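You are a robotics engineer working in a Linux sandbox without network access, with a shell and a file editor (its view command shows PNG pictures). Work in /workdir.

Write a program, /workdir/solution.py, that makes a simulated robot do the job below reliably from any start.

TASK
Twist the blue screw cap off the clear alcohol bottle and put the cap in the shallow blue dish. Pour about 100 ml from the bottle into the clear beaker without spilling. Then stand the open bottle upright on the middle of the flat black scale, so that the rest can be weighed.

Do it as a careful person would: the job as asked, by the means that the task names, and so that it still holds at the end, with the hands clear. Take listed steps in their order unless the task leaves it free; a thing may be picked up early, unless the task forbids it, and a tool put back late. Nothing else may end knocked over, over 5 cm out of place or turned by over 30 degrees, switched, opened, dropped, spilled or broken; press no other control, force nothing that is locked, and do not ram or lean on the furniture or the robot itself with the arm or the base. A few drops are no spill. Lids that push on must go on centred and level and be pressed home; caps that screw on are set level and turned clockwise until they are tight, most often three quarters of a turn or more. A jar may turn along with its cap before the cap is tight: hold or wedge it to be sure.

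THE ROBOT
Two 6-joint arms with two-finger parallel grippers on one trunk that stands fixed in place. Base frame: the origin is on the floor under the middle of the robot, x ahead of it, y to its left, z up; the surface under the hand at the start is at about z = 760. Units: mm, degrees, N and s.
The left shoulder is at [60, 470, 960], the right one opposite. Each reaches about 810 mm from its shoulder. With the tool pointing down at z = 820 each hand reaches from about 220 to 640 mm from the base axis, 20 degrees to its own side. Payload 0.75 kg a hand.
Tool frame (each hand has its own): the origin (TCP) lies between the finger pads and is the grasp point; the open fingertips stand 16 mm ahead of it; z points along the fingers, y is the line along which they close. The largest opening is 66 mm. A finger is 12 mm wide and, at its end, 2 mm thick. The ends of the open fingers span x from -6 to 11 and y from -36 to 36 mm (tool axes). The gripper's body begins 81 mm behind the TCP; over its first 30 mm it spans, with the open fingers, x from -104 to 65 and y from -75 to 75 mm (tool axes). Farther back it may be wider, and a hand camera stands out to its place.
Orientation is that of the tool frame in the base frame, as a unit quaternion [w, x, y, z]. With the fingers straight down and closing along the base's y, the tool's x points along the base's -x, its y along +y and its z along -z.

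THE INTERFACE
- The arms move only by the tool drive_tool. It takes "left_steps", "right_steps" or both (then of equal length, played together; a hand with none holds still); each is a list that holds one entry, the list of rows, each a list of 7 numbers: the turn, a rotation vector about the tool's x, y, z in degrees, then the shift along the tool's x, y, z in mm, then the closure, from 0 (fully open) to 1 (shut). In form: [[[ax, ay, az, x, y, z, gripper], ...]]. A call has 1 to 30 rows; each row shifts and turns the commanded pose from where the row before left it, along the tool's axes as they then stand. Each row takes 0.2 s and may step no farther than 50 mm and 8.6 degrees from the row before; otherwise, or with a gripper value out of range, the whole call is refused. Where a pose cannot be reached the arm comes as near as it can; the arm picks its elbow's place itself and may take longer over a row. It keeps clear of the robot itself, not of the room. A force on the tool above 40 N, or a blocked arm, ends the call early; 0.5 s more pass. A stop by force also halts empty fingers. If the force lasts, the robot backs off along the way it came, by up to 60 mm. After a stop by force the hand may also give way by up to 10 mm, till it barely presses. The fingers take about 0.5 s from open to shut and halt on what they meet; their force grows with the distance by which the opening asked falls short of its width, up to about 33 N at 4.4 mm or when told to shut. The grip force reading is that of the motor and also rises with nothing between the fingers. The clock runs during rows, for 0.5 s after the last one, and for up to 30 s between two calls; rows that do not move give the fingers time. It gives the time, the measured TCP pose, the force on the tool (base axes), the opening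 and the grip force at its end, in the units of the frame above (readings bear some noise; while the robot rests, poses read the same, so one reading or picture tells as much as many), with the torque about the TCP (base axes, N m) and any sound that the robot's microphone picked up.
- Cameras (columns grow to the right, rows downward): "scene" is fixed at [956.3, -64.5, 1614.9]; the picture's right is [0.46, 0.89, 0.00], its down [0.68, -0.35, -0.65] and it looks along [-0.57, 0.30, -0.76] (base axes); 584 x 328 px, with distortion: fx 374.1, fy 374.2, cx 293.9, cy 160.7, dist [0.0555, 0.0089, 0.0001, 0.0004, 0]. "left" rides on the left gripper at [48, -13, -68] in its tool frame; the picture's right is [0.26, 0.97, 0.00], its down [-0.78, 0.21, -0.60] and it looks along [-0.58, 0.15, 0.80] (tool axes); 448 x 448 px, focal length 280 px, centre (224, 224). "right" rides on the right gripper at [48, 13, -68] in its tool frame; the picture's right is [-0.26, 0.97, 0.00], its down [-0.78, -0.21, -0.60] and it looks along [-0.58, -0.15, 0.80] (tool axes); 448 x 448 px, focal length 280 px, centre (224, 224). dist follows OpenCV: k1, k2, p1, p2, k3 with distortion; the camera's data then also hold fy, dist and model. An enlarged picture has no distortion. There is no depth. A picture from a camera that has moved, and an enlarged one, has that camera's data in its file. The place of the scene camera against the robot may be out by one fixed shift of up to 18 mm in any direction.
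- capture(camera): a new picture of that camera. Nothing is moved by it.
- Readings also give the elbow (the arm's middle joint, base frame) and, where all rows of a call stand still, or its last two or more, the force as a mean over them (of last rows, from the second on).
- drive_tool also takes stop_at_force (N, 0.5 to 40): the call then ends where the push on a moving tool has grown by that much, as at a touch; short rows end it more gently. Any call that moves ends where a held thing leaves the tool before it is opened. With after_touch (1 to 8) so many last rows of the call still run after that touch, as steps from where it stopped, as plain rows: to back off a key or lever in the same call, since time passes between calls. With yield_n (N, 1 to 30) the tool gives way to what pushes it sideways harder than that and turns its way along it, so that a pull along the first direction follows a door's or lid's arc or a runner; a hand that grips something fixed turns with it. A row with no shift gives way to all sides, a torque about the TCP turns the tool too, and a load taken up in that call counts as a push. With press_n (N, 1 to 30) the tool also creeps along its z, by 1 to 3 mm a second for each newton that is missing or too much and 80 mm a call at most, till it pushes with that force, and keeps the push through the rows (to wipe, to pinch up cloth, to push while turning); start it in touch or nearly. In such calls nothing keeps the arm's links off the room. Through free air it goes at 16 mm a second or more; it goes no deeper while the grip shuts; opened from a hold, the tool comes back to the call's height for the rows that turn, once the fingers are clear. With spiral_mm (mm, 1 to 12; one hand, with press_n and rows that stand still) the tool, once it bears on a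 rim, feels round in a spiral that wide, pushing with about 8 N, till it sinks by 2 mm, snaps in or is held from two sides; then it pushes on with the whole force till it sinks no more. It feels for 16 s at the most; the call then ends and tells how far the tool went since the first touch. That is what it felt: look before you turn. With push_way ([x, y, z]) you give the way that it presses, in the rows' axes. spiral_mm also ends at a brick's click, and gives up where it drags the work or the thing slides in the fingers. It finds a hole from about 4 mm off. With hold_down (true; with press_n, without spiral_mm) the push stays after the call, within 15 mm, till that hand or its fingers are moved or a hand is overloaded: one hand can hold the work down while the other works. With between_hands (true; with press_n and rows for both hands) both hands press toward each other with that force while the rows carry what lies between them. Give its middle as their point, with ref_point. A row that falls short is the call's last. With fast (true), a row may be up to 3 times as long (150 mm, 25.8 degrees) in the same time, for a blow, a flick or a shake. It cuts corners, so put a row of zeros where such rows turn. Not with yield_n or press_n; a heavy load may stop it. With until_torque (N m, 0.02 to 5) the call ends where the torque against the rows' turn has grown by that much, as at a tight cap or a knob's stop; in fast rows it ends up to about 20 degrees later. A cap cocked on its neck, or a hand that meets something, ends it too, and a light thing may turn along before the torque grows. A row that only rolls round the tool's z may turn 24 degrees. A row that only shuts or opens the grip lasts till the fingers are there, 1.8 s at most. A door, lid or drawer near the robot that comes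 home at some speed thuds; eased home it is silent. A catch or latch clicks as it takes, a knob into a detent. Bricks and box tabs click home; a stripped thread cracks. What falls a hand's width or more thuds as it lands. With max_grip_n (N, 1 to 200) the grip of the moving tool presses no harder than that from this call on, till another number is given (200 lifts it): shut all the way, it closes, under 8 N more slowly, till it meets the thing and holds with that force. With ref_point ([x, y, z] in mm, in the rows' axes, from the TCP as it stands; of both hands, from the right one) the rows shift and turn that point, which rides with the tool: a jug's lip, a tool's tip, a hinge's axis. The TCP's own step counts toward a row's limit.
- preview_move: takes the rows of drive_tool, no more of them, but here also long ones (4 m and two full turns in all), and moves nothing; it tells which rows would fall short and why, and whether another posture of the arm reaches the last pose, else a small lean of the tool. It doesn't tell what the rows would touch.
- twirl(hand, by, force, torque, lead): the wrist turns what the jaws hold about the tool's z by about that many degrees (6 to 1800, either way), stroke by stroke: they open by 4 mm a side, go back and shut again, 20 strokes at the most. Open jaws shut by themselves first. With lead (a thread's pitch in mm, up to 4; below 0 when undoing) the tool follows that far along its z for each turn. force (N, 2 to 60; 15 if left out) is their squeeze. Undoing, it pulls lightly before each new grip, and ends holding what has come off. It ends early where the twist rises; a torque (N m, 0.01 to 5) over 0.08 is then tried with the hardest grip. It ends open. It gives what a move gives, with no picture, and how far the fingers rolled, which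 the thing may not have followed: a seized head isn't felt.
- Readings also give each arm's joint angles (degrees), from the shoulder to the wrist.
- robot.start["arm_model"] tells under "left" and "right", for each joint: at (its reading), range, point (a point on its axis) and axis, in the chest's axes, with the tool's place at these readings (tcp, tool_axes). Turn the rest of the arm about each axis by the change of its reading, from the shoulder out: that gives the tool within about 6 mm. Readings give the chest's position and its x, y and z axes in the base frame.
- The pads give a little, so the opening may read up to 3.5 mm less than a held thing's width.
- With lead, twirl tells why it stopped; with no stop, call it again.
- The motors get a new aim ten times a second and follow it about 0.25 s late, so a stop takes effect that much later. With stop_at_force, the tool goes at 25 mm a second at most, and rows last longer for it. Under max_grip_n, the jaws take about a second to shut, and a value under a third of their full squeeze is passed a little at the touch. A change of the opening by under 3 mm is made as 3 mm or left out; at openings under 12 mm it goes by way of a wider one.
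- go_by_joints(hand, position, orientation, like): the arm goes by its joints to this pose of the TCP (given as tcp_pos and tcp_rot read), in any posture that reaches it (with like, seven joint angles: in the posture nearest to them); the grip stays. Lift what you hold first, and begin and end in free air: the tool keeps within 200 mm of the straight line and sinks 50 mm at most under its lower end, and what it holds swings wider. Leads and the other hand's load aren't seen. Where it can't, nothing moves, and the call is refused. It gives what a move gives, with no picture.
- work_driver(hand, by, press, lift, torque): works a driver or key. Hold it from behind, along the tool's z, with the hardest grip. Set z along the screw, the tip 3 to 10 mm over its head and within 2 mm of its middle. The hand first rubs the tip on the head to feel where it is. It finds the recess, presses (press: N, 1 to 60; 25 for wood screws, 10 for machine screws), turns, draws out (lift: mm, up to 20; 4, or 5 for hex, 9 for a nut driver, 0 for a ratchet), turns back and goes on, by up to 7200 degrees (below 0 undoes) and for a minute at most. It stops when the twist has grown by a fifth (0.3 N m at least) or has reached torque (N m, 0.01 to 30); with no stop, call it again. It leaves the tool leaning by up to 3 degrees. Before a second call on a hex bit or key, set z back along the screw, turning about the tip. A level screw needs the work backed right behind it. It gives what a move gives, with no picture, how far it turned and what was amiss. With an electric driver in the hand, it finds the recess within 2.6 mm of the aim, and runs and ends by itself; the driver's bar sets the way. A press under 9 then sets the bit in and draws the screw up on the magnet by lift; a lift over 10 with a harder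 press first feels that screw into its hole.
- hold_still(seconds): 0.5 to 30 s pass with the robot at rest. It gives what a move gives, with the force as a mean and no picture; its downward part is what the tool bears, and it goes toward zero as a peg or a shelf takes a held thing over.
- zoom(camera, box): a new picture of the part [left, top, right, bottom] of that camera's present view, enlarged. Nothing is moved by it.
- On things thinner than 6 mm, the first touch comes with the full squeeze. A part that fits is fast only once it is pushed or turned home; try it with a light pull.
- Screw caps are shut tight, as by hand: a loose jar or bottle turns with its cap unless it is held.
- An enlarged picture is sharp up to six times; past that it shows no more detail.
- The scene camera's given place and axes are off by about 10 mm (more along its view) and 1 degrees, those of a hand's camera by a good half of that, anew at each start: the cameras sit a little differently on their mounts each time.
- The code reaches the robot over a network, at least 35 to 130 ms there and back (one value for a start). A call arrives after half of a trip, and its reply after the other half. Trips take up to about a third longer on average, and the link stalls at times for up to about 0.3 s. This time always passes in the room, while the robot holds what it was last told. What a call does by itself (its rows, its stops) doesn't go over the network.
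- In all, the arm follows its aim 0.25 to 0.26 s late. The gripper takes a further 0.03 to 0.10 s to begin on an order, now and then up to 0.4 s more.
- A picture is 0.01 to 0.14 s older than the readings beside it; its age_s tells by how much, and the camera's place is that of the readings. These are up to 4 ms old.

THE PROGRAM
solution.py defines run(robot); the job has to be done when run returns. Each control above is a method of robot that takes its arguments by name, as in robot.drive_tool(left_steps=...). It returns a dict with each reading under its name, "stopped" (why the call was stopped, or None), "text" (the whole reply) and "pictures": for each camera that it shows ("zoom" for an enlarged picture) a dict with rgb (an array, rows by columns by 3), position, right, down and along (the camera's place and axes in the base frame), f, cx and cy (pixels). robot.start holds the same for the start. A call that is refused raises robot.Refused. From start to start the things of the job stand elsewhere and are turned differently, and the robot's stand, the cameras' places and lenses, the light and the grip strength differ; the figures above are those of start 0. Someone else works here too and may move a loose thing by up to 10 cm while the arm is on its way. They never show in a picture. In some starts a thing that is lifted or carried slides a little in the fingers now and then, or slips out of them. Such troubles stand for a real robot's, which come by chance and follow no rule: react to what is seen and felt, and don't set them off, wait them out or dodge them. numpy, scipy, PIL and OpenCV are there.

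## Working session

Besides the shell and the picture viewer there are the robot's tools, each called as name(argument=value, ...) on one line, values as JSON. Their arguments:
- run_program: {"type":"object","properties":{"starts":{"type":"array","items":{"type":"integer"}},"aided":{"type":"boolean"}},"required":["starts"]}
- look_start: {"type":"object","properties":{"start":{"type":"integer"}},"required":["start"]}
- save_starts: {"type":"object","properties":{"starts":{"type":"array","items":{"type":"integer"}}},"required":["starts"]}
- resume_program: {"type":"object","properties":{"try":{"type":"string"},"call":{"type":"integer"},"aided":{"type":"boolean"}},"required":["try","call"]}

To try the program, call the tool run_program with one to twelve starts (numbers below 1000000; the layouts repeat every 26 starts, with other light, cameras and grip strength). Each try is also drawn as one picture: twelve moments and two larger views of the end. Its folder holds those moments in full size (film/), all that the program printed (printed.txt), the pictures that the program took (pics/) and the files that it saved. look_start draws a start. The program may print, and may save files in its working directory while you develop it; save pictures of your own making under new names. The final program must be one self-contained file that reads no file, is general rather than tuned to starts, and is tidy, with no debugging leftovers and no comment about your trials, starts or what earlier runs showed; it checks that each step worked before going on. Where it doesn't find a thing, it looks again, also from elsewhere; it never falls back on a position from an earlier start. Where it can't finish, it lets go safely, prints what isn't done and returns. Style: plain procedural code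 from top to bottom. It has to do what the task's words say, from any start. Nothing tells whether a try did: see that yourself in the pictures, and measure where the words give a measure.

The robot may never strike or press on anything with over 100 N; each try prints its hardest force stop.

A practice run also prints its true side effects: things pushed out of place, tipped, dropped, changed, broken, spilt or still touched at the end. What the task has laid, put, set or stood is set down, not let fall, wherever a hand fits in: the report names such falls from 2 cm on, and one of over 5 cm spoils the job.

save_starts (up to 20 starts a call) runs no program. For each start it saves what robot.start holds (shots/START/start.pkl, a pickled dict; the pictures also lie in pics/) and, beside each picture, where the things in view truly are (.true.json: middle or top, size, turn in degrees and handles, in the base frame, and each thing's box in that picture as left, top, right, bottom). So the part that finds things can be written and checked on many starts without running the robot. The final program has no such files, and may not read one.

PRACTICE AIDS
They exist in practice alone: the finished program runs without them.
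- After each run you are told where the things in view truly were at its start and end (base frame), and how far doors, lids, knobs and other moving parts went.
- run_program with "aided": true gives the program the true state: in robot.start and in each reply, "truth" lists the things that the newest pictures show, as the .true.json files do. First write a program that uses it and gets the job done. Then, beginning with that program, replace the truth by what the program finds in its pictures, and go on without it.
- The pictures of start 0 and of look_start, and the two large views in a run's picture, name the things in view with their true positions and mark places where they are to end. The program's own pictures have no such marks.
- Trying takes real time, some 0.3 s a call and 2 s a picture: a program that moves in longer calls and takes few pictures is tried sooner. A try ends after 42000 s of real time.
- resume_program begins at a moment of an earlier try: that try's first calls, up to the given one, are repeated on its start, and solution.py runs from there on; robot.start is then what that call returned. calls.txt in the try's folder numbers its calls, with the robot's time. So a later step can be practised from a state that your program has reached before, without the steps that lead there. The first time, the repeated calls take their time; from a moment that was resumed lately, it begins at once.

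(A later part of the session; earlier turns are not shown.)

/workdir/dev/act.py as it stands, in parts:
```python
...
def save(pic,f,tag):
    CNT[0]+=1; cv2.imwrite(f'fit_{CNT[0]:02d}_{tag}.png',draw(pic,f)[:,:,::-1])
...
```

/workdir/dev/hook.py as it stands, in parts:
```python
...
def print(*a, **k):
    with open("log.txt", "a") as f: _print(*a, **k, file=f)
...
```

run_program(starts=[235,236,237,238,239,240,241,242,243,244], aided=false)

```text
start 235: the program ran to its end; ended at 245 s after 216 calls; force stops 0; side effects: none; picture: runs/049_start235/film.png
truly, at the start (base frame, mm): alcohol bottle middle [362.0, 189.0, 854.0], turned -80.0 degrees; spare dish top [553.0, 20.0, 764.0], turned -90.0 degrees; lab beaker middle [533.0, -118.0, 807.0], turned -90.0 degrees; bench scale pan top [376.0, -70.0, 778.0], turned -90.0 degrees; lid middle [362.0, 189.0, 943.0], turned -80.0 degrees; count button middle [253.0, 148.0, 810.0], slid to -0.0 (shut 0.0, open 6.0); zero button middle [253.0, 108.0, 808.0], slid to -0.0 (shut 0.0, open 4.0); bench scale tare button middle [272.0, -125.0, 779.0], slid to -0.0 (shut 0.0, open 2.0); test button middle [430.0, 285.0, 828.0], slid to -0.0 (shut 0.0, open 4.0); bench scale middle [358.0, -70.0, 769.0], turned -90.0 degrees; tester hood middle [536.0, 340.0, 862.0], turned to -0.0 degrees (shut 0.0, open 100.0); lens cleaning brush middle [500.0, -225.0, 776.0], turned 2.0 degrees; spare blue dish middle [553.0, 20.0, 772.0], turned -90.0 degrees; alcohol pump middle [704.0, 80.0, 918.0], slid to -0.0 (shut 0.0, open 13.0); greased lens barrel middle [442.0, -420.0, 872.0], turned -136.0 degrees; grease pump middle [701.0, -80.0, 938.0], slid to -0.0 (shut 0.0, open 13.0)
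truly, at the end (base frame, mm): alcohol bottle middle [378.0, -70.0, 872.0], turned -108.0 degrees; spare dish top [553.0, 20.0, 764.0], turned -90.0 degrees; lab beaker middle [533.0, -118.0, 807.0], turned -90.0 degrees; bench scale pan top [376.0, -70.0, 778.0], turned -90.0 degrees; greased lens barrel middle [452.0, -464.0, 872.0], turned -128.0 degrees; greased lens barrel middle [442.0, -420.0, 872.0], turned -136.0 degrees; greased lens barrel middle [462.0, -508.0, 872.0], turned -8.0 degrees; top blister tray middle [412.0, -497.0, 862.0], turned -77.0 degrees; greased lens barrel middle [497.0, -454.0, 872.0], turned -67.0 degrees; greased lens barrel middle [487.0, -410.0, 872.0], turned 154.0 degrees; greased lens barrel middle [472.0, -552.0, 872.0], turned -137.0 degrees; greased lens barrel middle [507.0, -498.0, 872.0], turned -133.0 degrees; stacked blister tray middle [412.0, -497.0, 842.0], turned -77.0 degrees; greased lens barrel middle [517.0, -542.0, 872.0], turned 8.0 degrees; stacked blister tray middle [412.0, -497.0, 822.0], turned -77.0 degrees; stacked blister tray middle [412.0, -497.0, 802.0], turned -77.0 degrees
truly, parts that move: count button slides from 0 (shut) to 6 (open) mm: -0 at the start, -0 to -0 on the way, -0 at the end; zero button slides from 0 (shut) to 4 (open) mm: -0 at the start, -0 to -0 on the way, -0 at the end; bench scale tare button slides from 0 (shut) to 2 (open) mm: -0 at the start, -0 to -0 on the way, -0 at the end; test button slides from 0 (shut) to 4 (open) mm: -0 at the start, -0 to -0 on the way, -0 at the end; tester hood turns from 0 (shut) to 100 (open) degrees: -0 at the start, -0 to -0 on the way, -0 at the end; alcohol pump slides from 0 (shut) to 13 (open) mm: -0 at the start, -0 to -0 on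 the way, -0 at the end; grease pump slides from 0 (shut) to 13 (open) mm: -0 at the start, -0 to -0 on the way, -0 at the end
About 100 ml are in the beaker.
Done.

start 236: the program ran to its end; ended at 261 s after 220 calls; force stops 0; side effects: none; picture: runs/049_start236/film.png
truly, at the start (base frame, mm): alcohol bottle middle [530.0, 127.0, 854.0], turned 66.0 degrees; spare dish top [571.0, -30.0, 764.0], turned -90.0 degrees; lab beaker middle [551.0, -168.0, 807.0], turned -90.0 degrees; bench scale pan top [394.0, -120.0, 778.0], turned -90.0 degrees; zero button middle [253.0, 58.0, 808.0], slid to -0.0 (shut 0.0, open 4.0); bench scale tare button middle [290.0, -175.0, 779.0], slid to -0.0 (shut 0.0, open 2.0); bench scale middle [376.0, -120.0, 769.0], turned -90.0 degrees; count button middle [253.0, 98.0, 810.0], slid to -0.0 (shut 0.0, open 6.0); lid middle [530.0, 127.0, 943.0], turned 66.0 degrees; lens cleaning brush middle [500.0, -275.0, 776.0], turned 2.0 degrees
truly, at the end (base frame, mm): alcohol bottle middle [397.0, -118.0, 872.0], turned 26.0 degrees; spare dish top [571.0, -30.0, 764.0], turned -90.0 degrees; lab beaker middle [551.0, -168.0, 807.0], turned -90.0 degrees; greased lens barrel middle [442.0, -470.0, 872.0], turned -136.0 degrees; greased lens barrel middle [452.0, -514.0, 872.0], turned -128.0 degrees; greased lens barrel middle [487.0, -460.0, 872.0], turned 154.0 degrees; greased lens barrel middle [497.0, -504.0, 872.0], turned -67.0 degrees; top blister tray middle [412.0, -547.0, 862.0], turned -77.0 degrees; greased lens barrel middle [462.0, -558.0, 872.0], turned -8.0 degrees; greased lens barrel middle [507.0, -548.0, 872.0], turned -133.0 degrees; stacked blister tray middle [412.0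, -547.0, 842.0], turned -77.0 degrees; greased lens barrel middle [472.0, -602.0, 872.0], turned -137.0 degrees; greased lens barrel middle [517.0, -592.0, 872.0], turned 8.0 degrees; stacked blister tray middle [412.0, -547.0, 822.0], turned -77.0 degrees; tester power switch middle [430.0, 350.0, 825.0], turned to 0.0 degrees (shut 0.0, open 24.0); stacked blister tray middle [412.0, -547.0, 802.0], turned -77.0 degrees
truly, parts that move: zero button slides from 0 (shut) to 4 (open) mm: -0 at the start, -0 to -0 on the way, -0 at the end; bench scale tare button slides from 0 (shut) to 2 (open) mm: -0 at the start, -0 to -0 on the way, -0 at the end; count button slides from 0 (shut) to 6 (open) mm: -0 at the start, -0 to -0 on the way, -0 at the end; tester power switch turns from 0 (shut) to 24 (open) degrees: 0 at the start, 0 to 0 on the way, 0 at the end; tester hood turns from 0 (shut) to 100 (open) degrees: -0 at the start, -0 to -0 on the way, -0 at the end; test button slides from 0 (shut) to 4 (open) mm: -0 at the start, -0 to -0 on the way, -0 at the end; alcohol pump slides from 0 (shut) to 13 (open) mm: -0 at the start, -0 to -0 on the way, -0 at the end; grease pump slides from 0 (shut) to 13 (open) mm: -0 at the start, -0 to -0 on the way, -0 at the end
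About 99 ml are in the beaker.
Done.

start 237: the program ran to its end; ended at 261 s after 222 calls; force stops 0; side effects: none; picture: runs/049_start237/film.png
truly, at the start (base frame, mm): alcohol bottle middle [476.0, 35.0, 854.0], turned -155.0 degrees; spare dish top [611.0, -30.0, 764.0], turned -90.0 degrees; lab beaker middle [586.0, -168.0, 807.0], turned -163.0 degrees; bench scale pan top [434.0, -120.0, 778.0], turned -90.0 degrees; lid middle [476.0, 35.0, 943.0], turned -155.0 degrees; count button middle [303.0, 98.0, 810.0], slid to -0.0 (shut 0.0, open 6.0); bench scale tare button middle [330.0, -175.0, 779.0], slid to -0.0 (shut 0.0, open 2.0); zero button middle [303.0, 58.0, 808.0], slid to -0.0 (shut 0.0, open 4.0); bench scale middle [416.0, -120.0, 769.0], turned -90.0 degrees; greased lens barrel middle [492.0, -470.0, 872.0], turned -136.0 degrees; lens cleaning brush middle [550.0, -275.0, 776.0], turned 2.0 degrees; test button middle [480.0, 235.0, 828.0], slid to -0.0 (shut 0.0, open 4.0); greased lens barrel middle [537.0, -460.0, 872.0], turned 154.0 degrees; greased lens barrel middle [502.0, -514.0, 872.0], turned -128.0 degrees; greased lens barrel middle [547.0, -504.0, 872.0], turned -67.0 degrees; top blister tray middle [462.0, -547.0, 862.0], turned -77.0 degrees
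truly, at the end (base frame, mm): alcohol bottle middle [436.0, -119.0, 872.0], turned 172.0 degrees; spare dish top [610.0, -33.0, 764.0], turned -93.0 degrees; lab beaker middle [586.0, -168.0, 807.0], turned -163.0 degrees; greased lens barrel middle [492.0, -470.0, 872.0], turned -136.0 degrees; greased lens barrel middle [502.0, -514.0, 872.0], turned -128.0 degrees; top blister tray middle [462.0, -547.0, 862.0], turned -77.0 degrees; greased lens barrel middle [537.0, -460.0, 872.0], turned 154.0 degrees; greased lens barrel middle [512.0, -558.0, 872.0], turned -8.0 degrees; greased lens barrel middle [547.0, -504.0, 872.0], turned -67.0 degrees; stacked blister tray middle [462.0, -547.0, 842.0], turned -77.0 degrees; greased lens barrel middle [557.0, -548.0, 872.0], turned -133.0 degrees; greased lens barrel middle [522.0, -602.0, 872.0], turned -137.0 degrees; stacked blister tray middle [462.0, -547.0, 822.0], turned -77.0 degrees; greased lens barrel middle [567.0, -592.0, 872.0], turned 8.0 degrees; tester power switch middle [480.0, 350.0, 825.0], turned to 0.0 degrees (shut 0.0, open 24.0); stacked blister tray middle [462.0, -547.0, 802.0], turned -77.0 degrees
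truly, parts that move: count button slides from 0 (shut) to 6 (open) mm: -0 at the start, -0 to -0 on the way, -0 at the end; bench scale tare button slides from 0 (shut) to 2 (open) mm: -0 at the start, -0 to -0 on the way, -0 at the end; zero button slides from 0 (shut) to 4 (open) mm: -0 at the start, -0 to -0 on the way, -0 at the end; test button slides from 0 (shut) to 4 (open) mm: -0 at the start, -0 to -0 on the way, -0 at the end; tester power switch turns from 0 (shut) to 24 (open) degrees: 0 at the start, 0 to 0 on the way, 0 at the end; alcohol pump slides from 0 (shut) to 13 (open) mm: -0 at the start, -0 to -0 on the way, -0 at the end; tester hood turns from 0 (shut) to 100 (open) degrees: -0 at the start, -0 to -0 on the way, -0 at the end; grease pump slides from 0 (shut) to 13 (open) mm: -0 at the start, -0 to -0 on the way, -0 at the end
About 101 ml are in the beaker.
Done.

start 238: the program ran to its end; ended at 270 s after 224 calls; force stops 0; side effects: none; picture: runs/049_start238/film.png
truly, at the start (base frame, mm): alcohol bottle middle [392.0, 100.0, 854.0], turned 83.0 degrees; spare dish top [583.0, 93.0, 764.0], turned 176.0 degrees; lab beaker middle [574.0, -58.0, 807.0], turned -31.0 degrees; bench scale pan top [370.0, -70.0, 778.0], turned -90.0 degrees; lid middle [392.0, 100.0, 943.0], turned 83.0 degrees; test button middle [480.0, 285.0, 828.0], slid to -0.0 (shut 0.0, open 4.0); count button middle [303.0, 148.0, 810.0], slid to -0.0 (shut 0.0, open 6.0); bench scale tare button middle [266.0, -125.0, 779.0], slid to -0.0 (shut 0.0, open 2.0); zero button middle [303.0, 108.0, 808.0], slid to -0.0 (shut 0.0, open 4.0); bench scale middle [352.0, -70.0, 769.0], turned -90.0 degrees; tester power switch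 middle [480.0, 400.0, 825.0], turned to 0.0 degrees (shut 0.0, open 24.0); tester hood middle [586.0, 340.0, 862.0], turned to -0.0 degrees (shut 0.0, open 100.0); spare blue dish middle [583.0, 93.0, 772.0], turned 176.0 degrees; lens cleaning brush middle [550.0, -225.0, 776.0], turned 2.0 degrees; alcohol pump middle [754.0, 80.0, 918.0], slid to -0.0 (shut 0.0, open 13.0)
truly, at the end (base frame, mm): alcohol bottle middle [372.0, -69.0, 872.0], turned 63.0 degrees; spare dish top [583.0, 93.0, 764.0], turned 176.0 degrees; lab beaker middle [574.0, -58.0, 807.0], turned -31.0 degrees; top blister tray middle [462.0, -497.0, 862.0], turned -77.0 degrees; greased lens barrel middle [502.0, -464.0, 872.0], turned -128.0 degrees; greased lens barrel middle [492.0, -420.0, 872.0], turned -136.0 degrees; greased lens barrel middle [512.0, -508.0, 872.0], turned -8.0 degrees; stacked blister tray middle [462.0, -497.0, 842.0], turned -77.0 degrees; greased lens barrel middle [547.0, -454.0, 872.0], turned -67.0 degrees; greased lens barrel middle [522.0, -552.0, 872.0], turned -137.0 degrees; greased lens barrel middle [537.0, -410.0, 872.0], turned 154.0 degrees; greased lens barrel middle [557.0, -498.0, 872.0], turned -133.0 degrees; stacked blister tray middle [462.0, -497.0, 822.0], turned -77.0 degrees; greased lens barrel middle [567.0, -542.0, 872.0], turned 8.0 degrees; stacked blister tray middle [462.0, -497.0, 802.0], turned -77.0 degrees; tester power switch middle [480.0, 400.0, 825.0], turned to 0.0 degrees (shut 0.0, open 24.0)
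truly, parts that move: test button slides from 0 (shut) to 4 (open) mm: -0 at the start, -0 to -0 on the way, -0 at the end; count button slides from 0 (shut) to 6 (open) mm: -0 at the start, -0 to -0 on the way, -0 at the end; bench scale tare button slides from 0 (shut) to 2 (open) mm: -0 at the start, -0 to -0 on the way, -0 at the end; zero button slides from 0 (shut) to 4 (open) mm: -0 at the start, -0 to -0 on the way, -0 at the end; tester power switch turns from 0 (shut) to 24 (open) degrees: 0 at the start, 0 to 0 on the way, 0 at the end; tester hood turns from 0 (shut) to 100 (open) degrees: -0 at the start, -0 to -0 on the way, -0 at the end; alcohol pump slides from 0 (shut) to 13 (open) mm: -0 at the start, -0 to -0 on the way, -0 at the end; grease pump slides from 0 (shut) to 13 (open) mm: -0 at the start, -0 to -0 on the way, -0 at the end
About 112 ml are in the beaker.
Done.

start 239: the program ran to its end; ended at 265 s after 219 calls; force stops 0; side effects: none; picture: runs/049_start239/film.png
truly, at the start (base frame, mm): alcohol bottle middle [475.0, 120.0, 854.0], turned -106.0 degrees; spare dish top [604.0, 70.0, 764.0], turned -90.0 degrees; lab beaker middle [584.0, -68.0, 807.0], turned -90.0 degrees; bench scale pan top [427.0, -20.0, 778.0], turned -90.0 degrees; lid middle [475.0, 120.0, 943.0], turned -106.0 degrees; count button middle [303.0, 198.0, 810.0], slid to -0.0 (shut 0.0, open 6.0); zero button middle [303.0, 158.0, 808.0], slid to -0.0 (shut 0.0, open 4.0); test button middle [480.0, 335.0, 828.0], slid to -0.0 (shut 0.0, open 4.0); bench scale tare button middle [323.0, -75.0, 779.0], slid to -0.0 (shut 0.0, open 2.0); bench scale middle [409.0, -20.0, 769.0], turned -90.0 degrees; tester hood middle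 [586.0, 390.0, 862.0], turned to -0.0 degrees (shut 0.0, open 100.0); tester power switch middle [480.0, 450.0, 825.0], turned to 0.0 degrees (shut 0.0, open 24.0); lens cleaning brush middle [550.0, -175.0, 776.0], turned 2.0 degrees; greased lens barrel middle [492.0, -370.0, 872.0], turned -136.0 degrees; spare blue dish middle [604.0, 70.0, 772.0], turned -90.0 degrees; alcohol pump middle [754.0, 130.0, 918.0], slid to -0.0 (shut 0.0, open 13.0)
truly, at the end (base frame, mm): alcohol bottle middle [430.0, -20.0, 872.0], turned -136.0 degrees; spare dish top [604.0, 70.0, 764.0], turned -91.0 degrees; lab beaker middle [584.0, -68.0, 807.0], turned -90.0 degrees; top blister tray middle [462.0, -446.0, 862.0], turned -77.0 degrees; greased lens barrel middle [512.0, -458.0, 872.0], turned -8.0 degrees; greased lens barrel middle [502.0, -414.0, 872.0], turned -128.0 degrees; greased lens barrel middle [522.0, -502.0, 872.0], turned -137.0 degrees; greased lens barrel middle [492.0, -370.0, 872.0], turned -136.0 degrees; stacked blister tray middle [462.0, -446.0, 842.0], turned -77.0 degrees; greased lens barrel middle [557.0, -448.0, 872.0], turned -133.0 degrees; greased lens barrel middle [547.0, -404.0, 872.0], turned -67.0 degrees; greased lens barrel middle [567.0, -492.0, 872.0], turned 8.0 degrees; greased lens barrel middle [537.0, -360.0, 872.0], turned 155.0 degrees; stacked blister tray middle [462.0, -446.0, 822.0], turned -77.0 degrees; tester power switch middle [480.0, 450.0, 825.0], turned to 0.0 degrees (shut 0.0, open 24.0); stacked blister tray middle [462.0, -446.0, 802.0], turned -77.0 degrees
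truly, parts that move: count button slides from 0 (shut) to 6 (open) mm: -0 at the start, -0 to -0 on the way, -0 at the end; zero button slides from 0 (shut) to 4 (open) mm: -0 at the start, -0 to -0 on the way, -0 at the end; test button slides from 0 (shut) to 4 (open) mm: -0 at the start, -0 to -0 on the way, -0 at the end; bench scale tare button slides from 0 (shut) to 2 (open) mm: -0 at the start, -0 to -0 on the way, -0 at the end; tester hood turns from 0 (shut) to 100 (open) degrees: -0 at the start, -0 to -0 on the way, -0 at the end; tester power switch turns from 0 (shut) to 24 (open) degrees: 0 at the start, 0 to 0 on the way, 0 at the end; alcohol pump slides from 0 (shut) to 13 (open) mm: -0 at the start, -0 to -0 on the way, -0 at the end; grease pump slides from 0 (shut) to 13 (open) mm: -0 at the start, -0 to -0 on the way, -0 at the end
About 104 ml are in the beaker.
Done.

start 240: the program ran to its end; ended at 250 s after 216 calls; force stops 0; side effects: none; picture: runs/049_start240/film.png
truly, at the start (base frame, mm): alcohol bottle middle [474.0, 195.0, 854.0], turned -67.0 degrees; spare dish top [561.0, 55.0, 764.0], turned 30.0 degrees; lab beaker middle [555.0, -84.0, 807.0], turned 168.0 degrees; bench scale pan top [360.0, -20.0, 778.0], turned -90.0 degrees; lid middle [474.0, 195.0, 943.0], turned -67.0 degrees; bench scale tare button middle [256.0, -75.0, 779.0], slid to -0.0 (shut 0.0, open 2.0); bench scale middle [342.0, -20.0, 769.0], turned -90.0 degrees; count button middle [303.0, 198.0, 810.0], slid to -0.0 (shut 0.0, open 6.0); zero button middle [303.0, 158.0, 808.0], slid to -0.0 (shut 0.0, open 4.0); test button middle [480.0, 335.0, 828.0], slid to -0.0 (shut 0.0, open 4.0); lens cleaning brush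 middle [550.0, -175.0, 776.0], turned 2.0 degrees; spare blue dish middle [561.0, 55.0, 772.0], turned 30.0 degrees; greased lens barrel middle [492.0, -370.0, 872.0], turned -136.0 degrees; greased lens barrel middle [537.0, -360.0, 872.0], turned 154.0 degrees; tester hood middle [586.0, 390.0, 862.0], turned to -0.0 degrees (shut 0.0, open 100.0)
truly, at the end (base frame, mm): alcohol bottle middle [363.0, -19.0, 872.0], turned -98.0 degrees; spare dish top [561.0, 54.0, 764.0], turned 30.0 degrees; lab beaker middle [555.0, -84.0, 807.0], turned 168.0 degrees; top blister tray middle [462.0, -447.0, 862.0], turned -77.0 degrees; greased lens barrel middle [512.0, -458.0, 872.0], turned -8.0 degrees; greased lens barrel middle [502.0, -414.0, 872.0], turned -128.0 degrees; greased lens barrel middle [522.0, -502.0, 872.0], turned -137.0 degrees; greased lens barrel middle [492.0, -370.0, 872.0], turned -136.0 degrees; stacked blister tray middle [462.0, -447.0, 842.0], turned -77.0 degrees; greased lens barrel middle [557.0, -448.0, 872.0], turned -133.0 degrees; greased lens barrel middle [547.0, -404.0, 872.0], turned -67.0 degrees; greased lens barrel middle [567.0, -492.0, 872.0], turned 8.0 degrees; greased lens barrel middle [537.0, -360.0, 872.0], turned 154.0 degrees; stacked blister tray middle [462.0, -447.0, 822.0], turned -77.0 degrees; stacked blister tray middle [462.0, -447.0, 802.0], turned -77.0 degrees; stacked blister tray middle [462.0, -447.0, 782.0], turned -77.0 degrees
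truly, parts that move: bench scale tare button slides from 0 (shut) to 2 (open) mm: -0 at the start, -0 to -0 on the way, -0 at the end; count button slides from 0 (shut) to 6 (open) mm: -0 at the start, -0 to -0 on the way, -0 at the end; zero button slides from 0 (shut) to 4 (open) mm: -0 at the start, -0 to -0 on the way, -0 at the end; test button slides from 0 (shut) to 4 (open) mm: -0 at the start, -0 to -0 on the way, -0 at the end; tester hood turns from 0 (shut) to 100 (open) degrees: -0 at the start, -0 to -0 on the way, -0 at the end; alcohol pump slides from 0 (shut) to 13 (open) mm: -0 at the start, -0 to -0 on the way, -0 at the end; grease pump slides from 0 (shut) to 13 (open) mm: -0 at the start, -0 to -0 on the way, -0 at the end
About 95 ml are in the beaker.
Done.

start 241: the program ran to its end; ended at 253 s after 219 calls; force stops 0; side effects: none; picture: runs/049_start241/film.png
truly, at the start (base frame, mm): alcohol bottle middle [409.0, 237.0, 854.0], turned -69.0 degrees; spare dish top [605.0, 70.0, 764.0], turned -90.0 degrees; lab beaker middle [585.0, -68.0, 807.0], turned -90.0 degrees; bench scale pan top [428.0, -20.0, 778.0], turned -90.0 degrees; lid middle [409.0, 237.0, 943.0], turned -69.0 degrees; count button middle [303.0, 198.0, 810.0], slid to -0.0 (shut 0.0, open 6.0); zero button middle [303.0, 158.0, 808.0], slid to -0.0 (shut 0.0, open 4.0); test button middle [480.0, 335.0, 828.0], slid to -0.0 (shut 0.0, open 4.0); bench scale tare button middle [324.0, -75.0, 779.0], slid to -0.0 (shut 0.0, open 2.0); bench scale middle [410.0, -20.0, 769.0], turned -90.0 degrees; tester power switch middle [480.0, 450.0, 825.0], turned to 0.0 degrees (shut 0.0, open 24.0); tester hood middle [586.0, 390.0,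 862.0], turned to -0.0 degrees (shut 0.0, open 100.0); greased lens barrel middle [492.0, -370.0, 872.0], turned -136.0 degrees; lens cleaning brush middle [550.0, -175.0, 776.0], turned 2.0 degrees; greased lens barrel middle [537.0, -360.0, 872.0], turned 154.0 degrees
truly, at the end (base frame, mm): alcohol bottle middle [430.0, -21.0, 872.0], turned -109.0 degrees; spare dish top [604.0, 69.0, 764.0], turned -92.0 degrees; lab beaker middle [585.0, -68.0, 807.0], turned -90.0 degrees; top blister tray middle [462.0, -447.0, 862.0], turned -77.0 degrees; greased lens barrel middle [512.0, -458.0, 872.0], turned -8.0 degrees; greased lens barrel middle [502.0, -414.0, 872.0], turned -128.0 degrees; greased lens barrel middle [522.0, -502.0, 872.0], turned -137.0 degrees; greased lens barrel middle [492.0, -370.0, 872.0], turned -136.0 degrees; stacked blister tray middle [462.0, -447.0, 842.0], turned -77.0 degrees; greased lens barrel middle [557.0, -448.0, 872.0], turned -133.0 degrees; greased lens barrel middle [547.0, -404.0, 872.0], turned -67.0 degrees; greased lens barrel middle [567.0, -492.0, 872.0], turned 8.0 degrees; greased lens barrel middle [537.0, -360.0, 872.0], turned 154.0 degrees; stacked blister tray middle [462.0, -447.0, 822.0], turned -77.0 degrees; tester power switch middle [480.0, 450.0, 825.0], turned to 0.0 degrees (shut 0.0, open 24.0); stacked blister tray middle [462.0, -447.0, 802.0], turned -77.0 degrees
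truly, parts that move: count button slides from 0 (shut) to 6 (open) mm: -0 at the start, -0 to -0 on the way, -0 at the end; zero button slides from 0 (shut) to 4 (open) mm: -0 at the start, -0 to -0 on the way, -0 at the end; test button slides from 0 (shut) to 4 (open) mm: -0 at the start, -0 to -0 on the way, -0 at the end; bench scale tare button slides from 0 (shut) to 2 (open) mm: -0 at the start, -0 to -0 on the way, -0 at the end; tester power switch turns from 0 (shut) to 24 (open) degrees: 0 at the start, 0 to 0 on the way, 0 at the end; tester hood turns from 0 (shut) to 100 (open) degrees: -0 at the start, -0 to -0 on the way, -0 at the end; alcohol pump slides from 0 (shut) to 13 (open) mm: -0 at the start, -0 to -0 on the way, -0 at the end; grease pump slides from 0 (shut) to 13 (open) mm: -0 at the start, -0 to -0 on the way, -0 at the end
About 97 ml are in the beaker.
Done.

start 242: the program ran to its end; ended at 275 s after 226 calls; force stops 0; side effects: none; picture: runs/049_start242/film.png
truly, at the start (base frame, mm): alcohol bottle middle [509.0, 212.0, 854.0], turned 179.0 degrees; spare dish top [619.0, 120.0, 764.0], turned -90.0 degrees; lab beaker middle [599.0, -18.0, 807.0], turned -90.0 degrees; bench scale pan top [442.0, 30.0, 778.0], turned -90.0 degrees; lid middle [509.0, 212.0, 943.0], turned 180.0 degrees; test button middle [430.0, 385.0, 828.0], slid to -0.0 (shut 0.0, open 4.0); tester hood middle [536.0, 440.0, 862.0], turned to -0.0 degrees (shut 0.0, open 100.0); bench scale tare button middle [338.0, -25.0, 779.0], slid to -0.0 (shut 0.0, open 2.0); count button middle [253.0, 248.0, 810.0], slid to -0.0 (shut 0.0, open 6.0); zero button middle [253.0, 208.0, 808.0], slid to -0.0 (shut 0.0, open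 4.0); tester power switch middle [430.0, 500.0, 825.0], turned to 0.0 degrees (shut 0.0, open 24.0); bench scale middle [424.0, 30.0, 769.0], turned -90.0 degrees; alcohol pump middle [704.0, 180.0, 918.0], slid to -0.0 (shut 0.0, open 13.0); lens cleaning brush middle [500.0, -125.0, 776.0], turned 2.0 degrees; greased lens barrel middle [442.0, -320.0, 872.0], turned -136.0 degrees; greased lens barrel middle [487.0, -310.0, 872.0], turned 155.0 degrees
truly, at the end (base frame, mm): alcohol bottle middle [447.0, 29.0, 872.0], turned 139.0 degrees; spare dish top [619.0, 120.0, 764.0], turned -90.0 degrees; lab beaker middle [599.0, -18.0, 807.0], turned -90.0 degrees; bench scale pan top [442.0, 30.0, 778.0], turned -90.0 degrees; top blister tray middle [412.0, -396.0, 862.0], turned -77.0 degrees; greased lens barrel middle [452.0, -364.0, 872.0], turned -128.0 degrees; stacked blister tray middle [412.0, -396.0, 842.0], turned -77.0 degrees; tester hood middle [536.0, 440.0, 862.0], turned to -0.0 degrees (shut 0.0, open 100.0); greased lens barrel middle [442.0, -320.0, 872.0], turned -136.0 degrees; tester power switch middle [430.0, 500.0, 825.0], turned to 0.0 degrees (shut 0.0, open 24.0); test button middle [430.0, 385.0, 828.0], slid to -0.0 (shut 0.0, open 4.0); greased lens barrel middle [487.0, -310.0, 872.0], turned 155.0 degrees; stacked blister tray middle [412.0, -396.0, 822.0], turned -77.0 degrees; stacked blister tray middle [412.0, -396.0, 802.0], turned -77.0 degrees; stacked blister tray middle [412.0, -396.0, 782.0], turned -77.0 degrees; count button middle [253.0, 248.0, 810.0], slid to -0.0 (shut 0.0, open 6.0)
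truly, parts that move: test button slides from 0 (shut) to 4 (open) mm: -0 at the start, -0 to -0 on the way, -0 at the end; tester hood turns from 0 (shut) to 100 (open) degrees: -0 at the start, -0 to -0 on the way, -0 at the end; bench scale tare button slides from 0 (shut) to 2 (open) mm: -0 at the start, -0 to -0 on the way, -0 at the end; count button slides from 0 (shut) to 6 (open) mm: -0 at the start, -0 to -0 on the way, -0 at the end; zero button slides from 0 (shut) to 4 (open) mm: -0 at the start, -0 to -0 on the way, -0 at the end; tester power switch turns from 0 (shut) to 24 (open) degrees: 0 at the start, 0 to 0 on the way, 0 at the end; alcohol pump slides from 0 (shut) to 13 (open) mm: -0 at the start, -0 to -0 on the way, -0 at the end; grease pump slides from 0 (shut) to 13 (open) mm: -0 at the start, -0 to -0 on the way, -0 at the end
About 96 ml are in the beaker.
Done.

start 243: the program ran to its end; ended at 262 s after 221 calls; force stops 0; side effects: none; picture: runs/049_start243/film.png
truly, at the start (base frame, mm): alcohol bottle middle [535.0, 191.0, 854.0], turned -16.0 degrees; spare dish top [604.0, 20.0, 764.0], turned -90.0 degrees; lab beaker middle [584.0, -118.0, 807.0], turned -90.0 degrees; bench scale pan top [427.0, -70.0, 778.0], turned -90.0 degrees; lid middle [535.0, 190.0, 944.0], turned -16.0 degrees; count button middle [253.0, 148.0, 810.0], slid to -0.0 (shut 0.0, open 6.0); zero button middle [253.0, 108.0, 808.0], slid to -0.0 (shut 0.0, open 4.0); test button middle [430.0, 285.0, 828.0], slid to -0.0 (shut 0.0, open 4.0); bench scale tare button middle [323.0, -125.0, 779.0], slid to -0.0 (shut 0.0, open 2.0); bench scale middle [409.0, -70.0, 769.0], turned -90.0 degrees; tester hood middle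 [536.0, 340.0, 862.0], turned to -0.0 degrees (shut 0.0, open 100.0); tester power switch middle [430.0, 400.0, 825.0], turned to 0.0 degrees (shut 0.0, open 24.0); lens cleaning brush middle [500.0, -225.0, 776.0], turned 2.0 degrees; alcohol pump middle [704.0, 80.0, 918.0], slid to -0.0 (shut 0.0, open 13.0)
truly, at the end (base frame, mm): alcohol bottle middle [430.0, -68.0, 872.0], turned -61.0 degrees; spare dish top [604.0, 19.0, 764.0], turned -91.0 degrees; lab beaker middle [584.0, -118.0, 807.0], turned -90.0 degrees; greased lens barrel middle [452.0, -464.0, 872.0], turned -128.0 degrees; greased lens barrel middle [442.0, -420.0, 872.0], turned -136.0 degrees; greased lens barrel middle [462.0, -508.0, 872.0], turned -8.0 degrees; top blister tray middle [412.0, -496.0, 862.0], turned -77.0 degrees; greased lens barrel middle [497.0, -454.0, 872.0], turned -67.0 degrees; greased lens barrel middle [487.0, -410.0, 872.0], turned 155.0 degrees; greased lens barrel middle [507.0, -498.0, 872.0], turned -133.0 degrees; stacked blister tray middle [412.0, -496.0, 842.0], turned -77.0 degrees; greased lens barrel middle [517.0, -542.0, 872.0], turned 8.0 degrees; stacked blister tray middle [412.0, -496.0, 822.0], turned -77.0 degrees; tester power switch middle [430.0, 400.0, 825.0], turned to 0.0 degrees (shut 0.0, open 24.0); tester hood middle [536.0, 340.0, 862.0], turned to -0.0 degrees (shut 0.0, open 100.0); stacked blister tray middle [412.0, -496.0, 802.0], turned -77.0 degrees
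truly, parts that move: count button slides from 0 (shut) to 6 (open) mm: -0 at the start, -0 to -0 on the way, -0 at the end; zero button slides from 0 (shut) to 4 (open) mm: -0 at the start, -0 to -0 on the way, -0 at the end; test button slides from 0 (shut) to 4 (open) mm: -0 at the start, -0 to -0 on the way, -0 at the end; bench scale tare button slides from 0 (shut) to 2 (open) mm: -0 at the start, -0 to -0 on the way, -0 at the end; tester hood turns from 0 (shut) to 100 (open) degrees: -0 at the start, -0 to -0 on the way, -0 at the end; tester power switch turns from 0 (shut) to 24 (open) degrees: 0 at the start, 0 to 0 on the way, 0 at the end; alcohol pump slides from 0 (shut) to 13 (open) mm: -0 at the start, -0 to -0 on the way, -0 at the end; grease pump slides from 0 (shut) to 13 (open) mm: -0 at the start, -0 to -0 on the way, -0 at the end
About 101 ml are in the beaker.
Done.

start 244: the program ran to its end; ended at 256 s after 222 calls; force stops 0; side effects: none; picture: runs/049_start244/film.png
truly, at the start (base frame, mm): alcohol bottle middle [348.0, 111.0, 854.0], turned -62.0 degrees; spare dish top [553.0, 20.0, 764.0], turned -90.0 degrees; lab beaker middle [531.0, -111.0, 807.0], turned 8.0 degrees; bench scale pan top [376.0, -70.0, 778.0], turned -90.0 degrees; lid middle [348.0, 111.0, 943.0], turned -62.0 degrees; zero button middle [253.0, 108.0, 808.0], slid to -0.0 (shut 0.0, open 4.0); count button middle [253.0, 148.0, 810.0], slid to -0.0 (shut 0.0, open 6.0); bench scale tare button middle [272.0, -125.0, 779.0], slid to -0.0 (shut 0.0, open 2.0); bench scale middle [358.0, -70.0, 769.0], turned -90.0 degrees; test button middle [430.0, 285.0, 828.0], slid to -0.0 (shut 0.0, open 4.0); tester hood middle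 [536.0, 340.0, 862.0], turned to -0.0 degrees (shut 0.0, open 100.0); lens cleaning brush middle [500.0, -225.0, 776.0], turned 2.0 degrees; spare blue dish middle [553.0, 20.0, 772.0], turned -90.0 degrees; greased lens barrel middle [442.0, -420.0, 872.0], turned -136.0 degrees; grease pump middle [701.0, -80.0, 938.0], slid to -0.0 (shut 0.0, open 13.0); greased lens barrel middle [487.0, -410.0, 872.0], turned 155.0 degrees
truly, at the end (base frame, mm): alcohol bottle middle [379.0, -70.0, 872.0], turned -83.0 degrees; spare dish top [552.0, 19.0, 764.0], turned -92.0 degrees; lab beaker middle [531.0, -111.0, 807.0], turned 8.0 degrees; greased lens barrel middle [452.0, -464.0, 872.0], turned -128.0 degrees; greased lens barrel middle [442.0, -420.0, 872.0], turned -136.0 degrees; greased lens barrel middle [462.0, -508.0, 872.0], turned -8.0 degrees; top blister tray middle [412.0, -496.0, 862.0], turned -77.0 degrees; greased lens barrel middle [497.0, -454.0, 872.0], turned -67.0 degrees; greased lens barrel middle [487.0, -410.0, 872.0], turned 155.0 degrees; greased lens barrel middle [507.0, -498.0, 872.0], turned -133.0 degrees; greased lens barrel middle [472.0, -552.0, 872.0], turned -137.0 degrees; stacked blister tray middle [412.0, -496.0, 842.0], turned -77.0 degrees; greased lens barrel middle [517.0, -542.0, 872.0], turned 8.0 degrees; stacked blister tray middle [412.0, -496.0, 822.0], turned -77.0 degrees; stacked blister tray middle [412.0, -496.0, 802.0], turned -77.0 degrees; tester hood middle [536.0, 340.0, 862.0], turned to -0.0 degrees (shut 0.0, open 100.0)
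truly, parts that move: zero button slides from 0 (shut) to 4 (open) mm: -0 at the start, -0 to -0 on the way, -0 at the end; count button slides from 0 (shut) to 6 (open) mm: -0 at the start, -0 to -0 on the way, -0 at the end; bench scale tare button slides from 0 (shut) to 2 (open) mm: -0 at the start, -0 to -0 on the way, -0 at the end; test button slides from 0 (shut) to 4 (open) mm: -0 at the start, -0 to -0 on the way, -0 at the end; tester hood turns from 0 (shut) to 100 (open) degrees: -0 at the start, -0 to -0 on the way, -0 at the end; grease pump slides from 0 (shut) to 13 (open) mm: -0 at the start, -0 to -0 on the way, -0 at the end; tester power switch turns from 0 (shut) to 24 (open) degrees: 0 at the start, 0 to 0 on the way, 0 at the end; alcohol pump slides from 0 (shut) to 13 (open) mm: -0 at the start, -0 to -0 on the way, -0 at the end
About 99 ml are in the beaker.
Done.
```

```bash
cd /workdir && ls runs/049_start238 runs/049_start238/film && ls runs/049_start238/pics | tail -12 && tail -12 runs/049_start238/calls.txt | cut -c1-200 && cat mont.py
```

```text
runs/049_start238:
calls.txt
film
film.png
pics
printed.txt
solution.py

runs/049_start238/film:
00_0s.png
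01_17s.png
02_35s.png
03_60s.png
04_78s.png
05_96s.png
06_116s.png
07_138s.png
08_163s.png
09_203s.png
10_239s.png
11_270s.png
237_zoom.json
237_zoom.png
239_zoom.json
239_zoom.png
242_zoom.json
242_zoom.png
243_zoom.json
243_zoom.png
256_zoom.json
256_zoom.png
257_zoom.json
257_zoom.png
213 252.0 s drive_tool
214 253.7 s drive_tool
215 255.5 s drive_tool
216 256.5 s drive_tool
217 257.3 s drive_tool
218 260.0 s drive_tool
219 262.8 s drive_tool
220 265.1 s go_by_joints
221 266.0 s go_by_joints
222 266.1 s zoom
223 267.4 s zoom
224 269.6 s go_by_joints
import sys,glob
from PIL import Image, ImageDraw
# usage: mont.py out cols scale files...
out,cols,sc=sys.argv[1],int(sys.argv[2]),float(sys.argv[3]); fs=sys.argv[4:]
ims=[Image.open(f).convert('RGB') for f in fs]
ims=[i.resize((int(i.width*sc),int(i.height*sc)),Image.LANCZOS) if sc!=1 else i for i in ims]
w=max(i.width for i in ims);h=max(i.height for i in ims)
rows=(len(ims)+cols-1)//cols
W=Image.new('RGB',(w*cols,h*rows))
for j,i in enumerate(ims):
    ImageDraw.Draw(i).text((3,3),'/'.join(fs[j].split('/')[-3:]).replace('pics/','').replace('.png',''),fill=(255,255,0))
    W.paste(i,((j%cols)*w,(j//cols)*h))
W.save(out)
```

View /workdir/runs/049_start238/film.png

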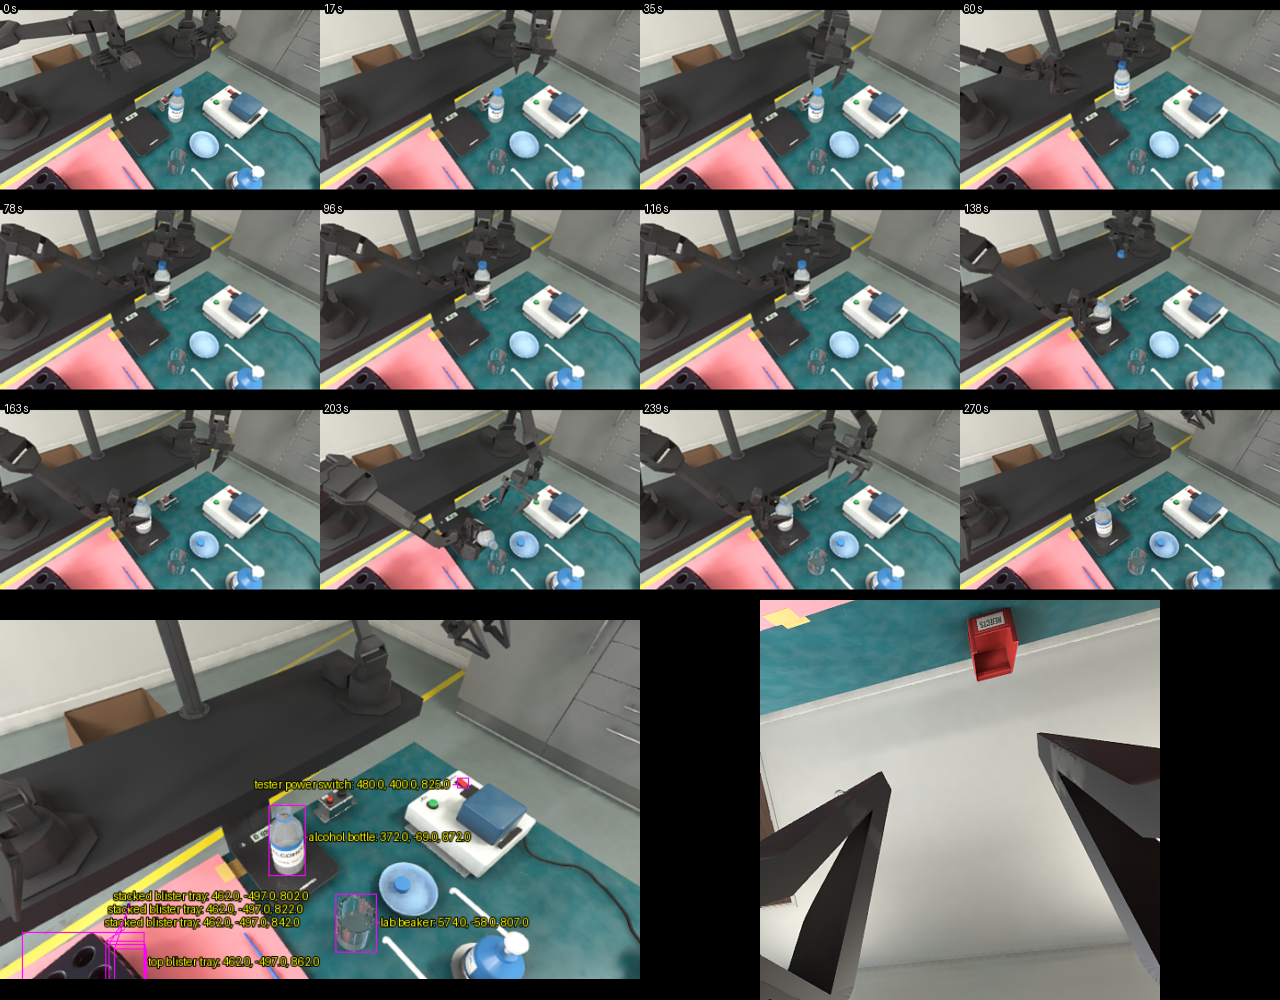

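```bash
cd /workdir && cat runs/049_start238/pics/256_zoom.json | head -c 600; echo; python3 - <<'E'
import glob,os
from PIL import Image, ImageDraw
ds=sorted(glob.glob('runs/049_start*'))
W=Image.new('RGB',(448*4,448*3))
for j,d in enumerate(ds):
    f=sorted(glob.glob(d+'/pics/*_zoom.png'))[-2]
    im=Image.open(f).convert('RGB'); print(f,im.size)
    im=im.resize((448,448)); ImageDraw.Draw(im).text((3,3),d[-3:],fill=(255,255,0))
    W.paste(im,((j%4)*448,(j//4)*448))
W.save('/tmp/last.png')
W=Image.new('RGB',(400*4,300*3))
for j,d in enumerate(ds):
    im=Image.open(sorted(glob.glob(d+'/film/*.png'))[-1]).convert('RGB'); w,h=im.size
    im=im.crop((int(w*.3),int(h*.3),int(w*.83),h)).resize((400,300),Image.LANCZOS); ImageDraw.Draw(im).text((3,3),d[-3:],fill=(255,255,0))
    W.paste(im,((j%4)*400,(j//4)*300))
W.save('/tmp/ends.png')
E
```

```text
{"position": [235.2, 142.3, 1100.5], "right": [0.7534, 0.6264, -0.1999], "down": [0.5318, -0.4019, 0.7454], "along": [0.3866, -0.6679, -0.6359], "f": 451.0, "cx": 203.1, "cy": 344.9, "age_s": 0.023}
runs/049_start235/pics/245_zoom.png (448, 448)
runs/049_start236/pics/250_zoom.png (448, 448)
runs/049_start237/pics/252_zoom.png (448, 448)
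runs/049_start238/pics/256_zoom.png (448, 448)
runs/049_start239/pics/249_zoom.png (448, 448)
runs/049_start240/pics/245_zoom.png (448, 448)
runs/049_start241/pics/247_zoom.png (448, 448)
runs/049_start242/pics/256_zoom.png (448, 448)
runs/049_start243/pics/250_zoom.png (448, 448)
runs/049_start244/pics/253_zoom.png (448, 448)
```

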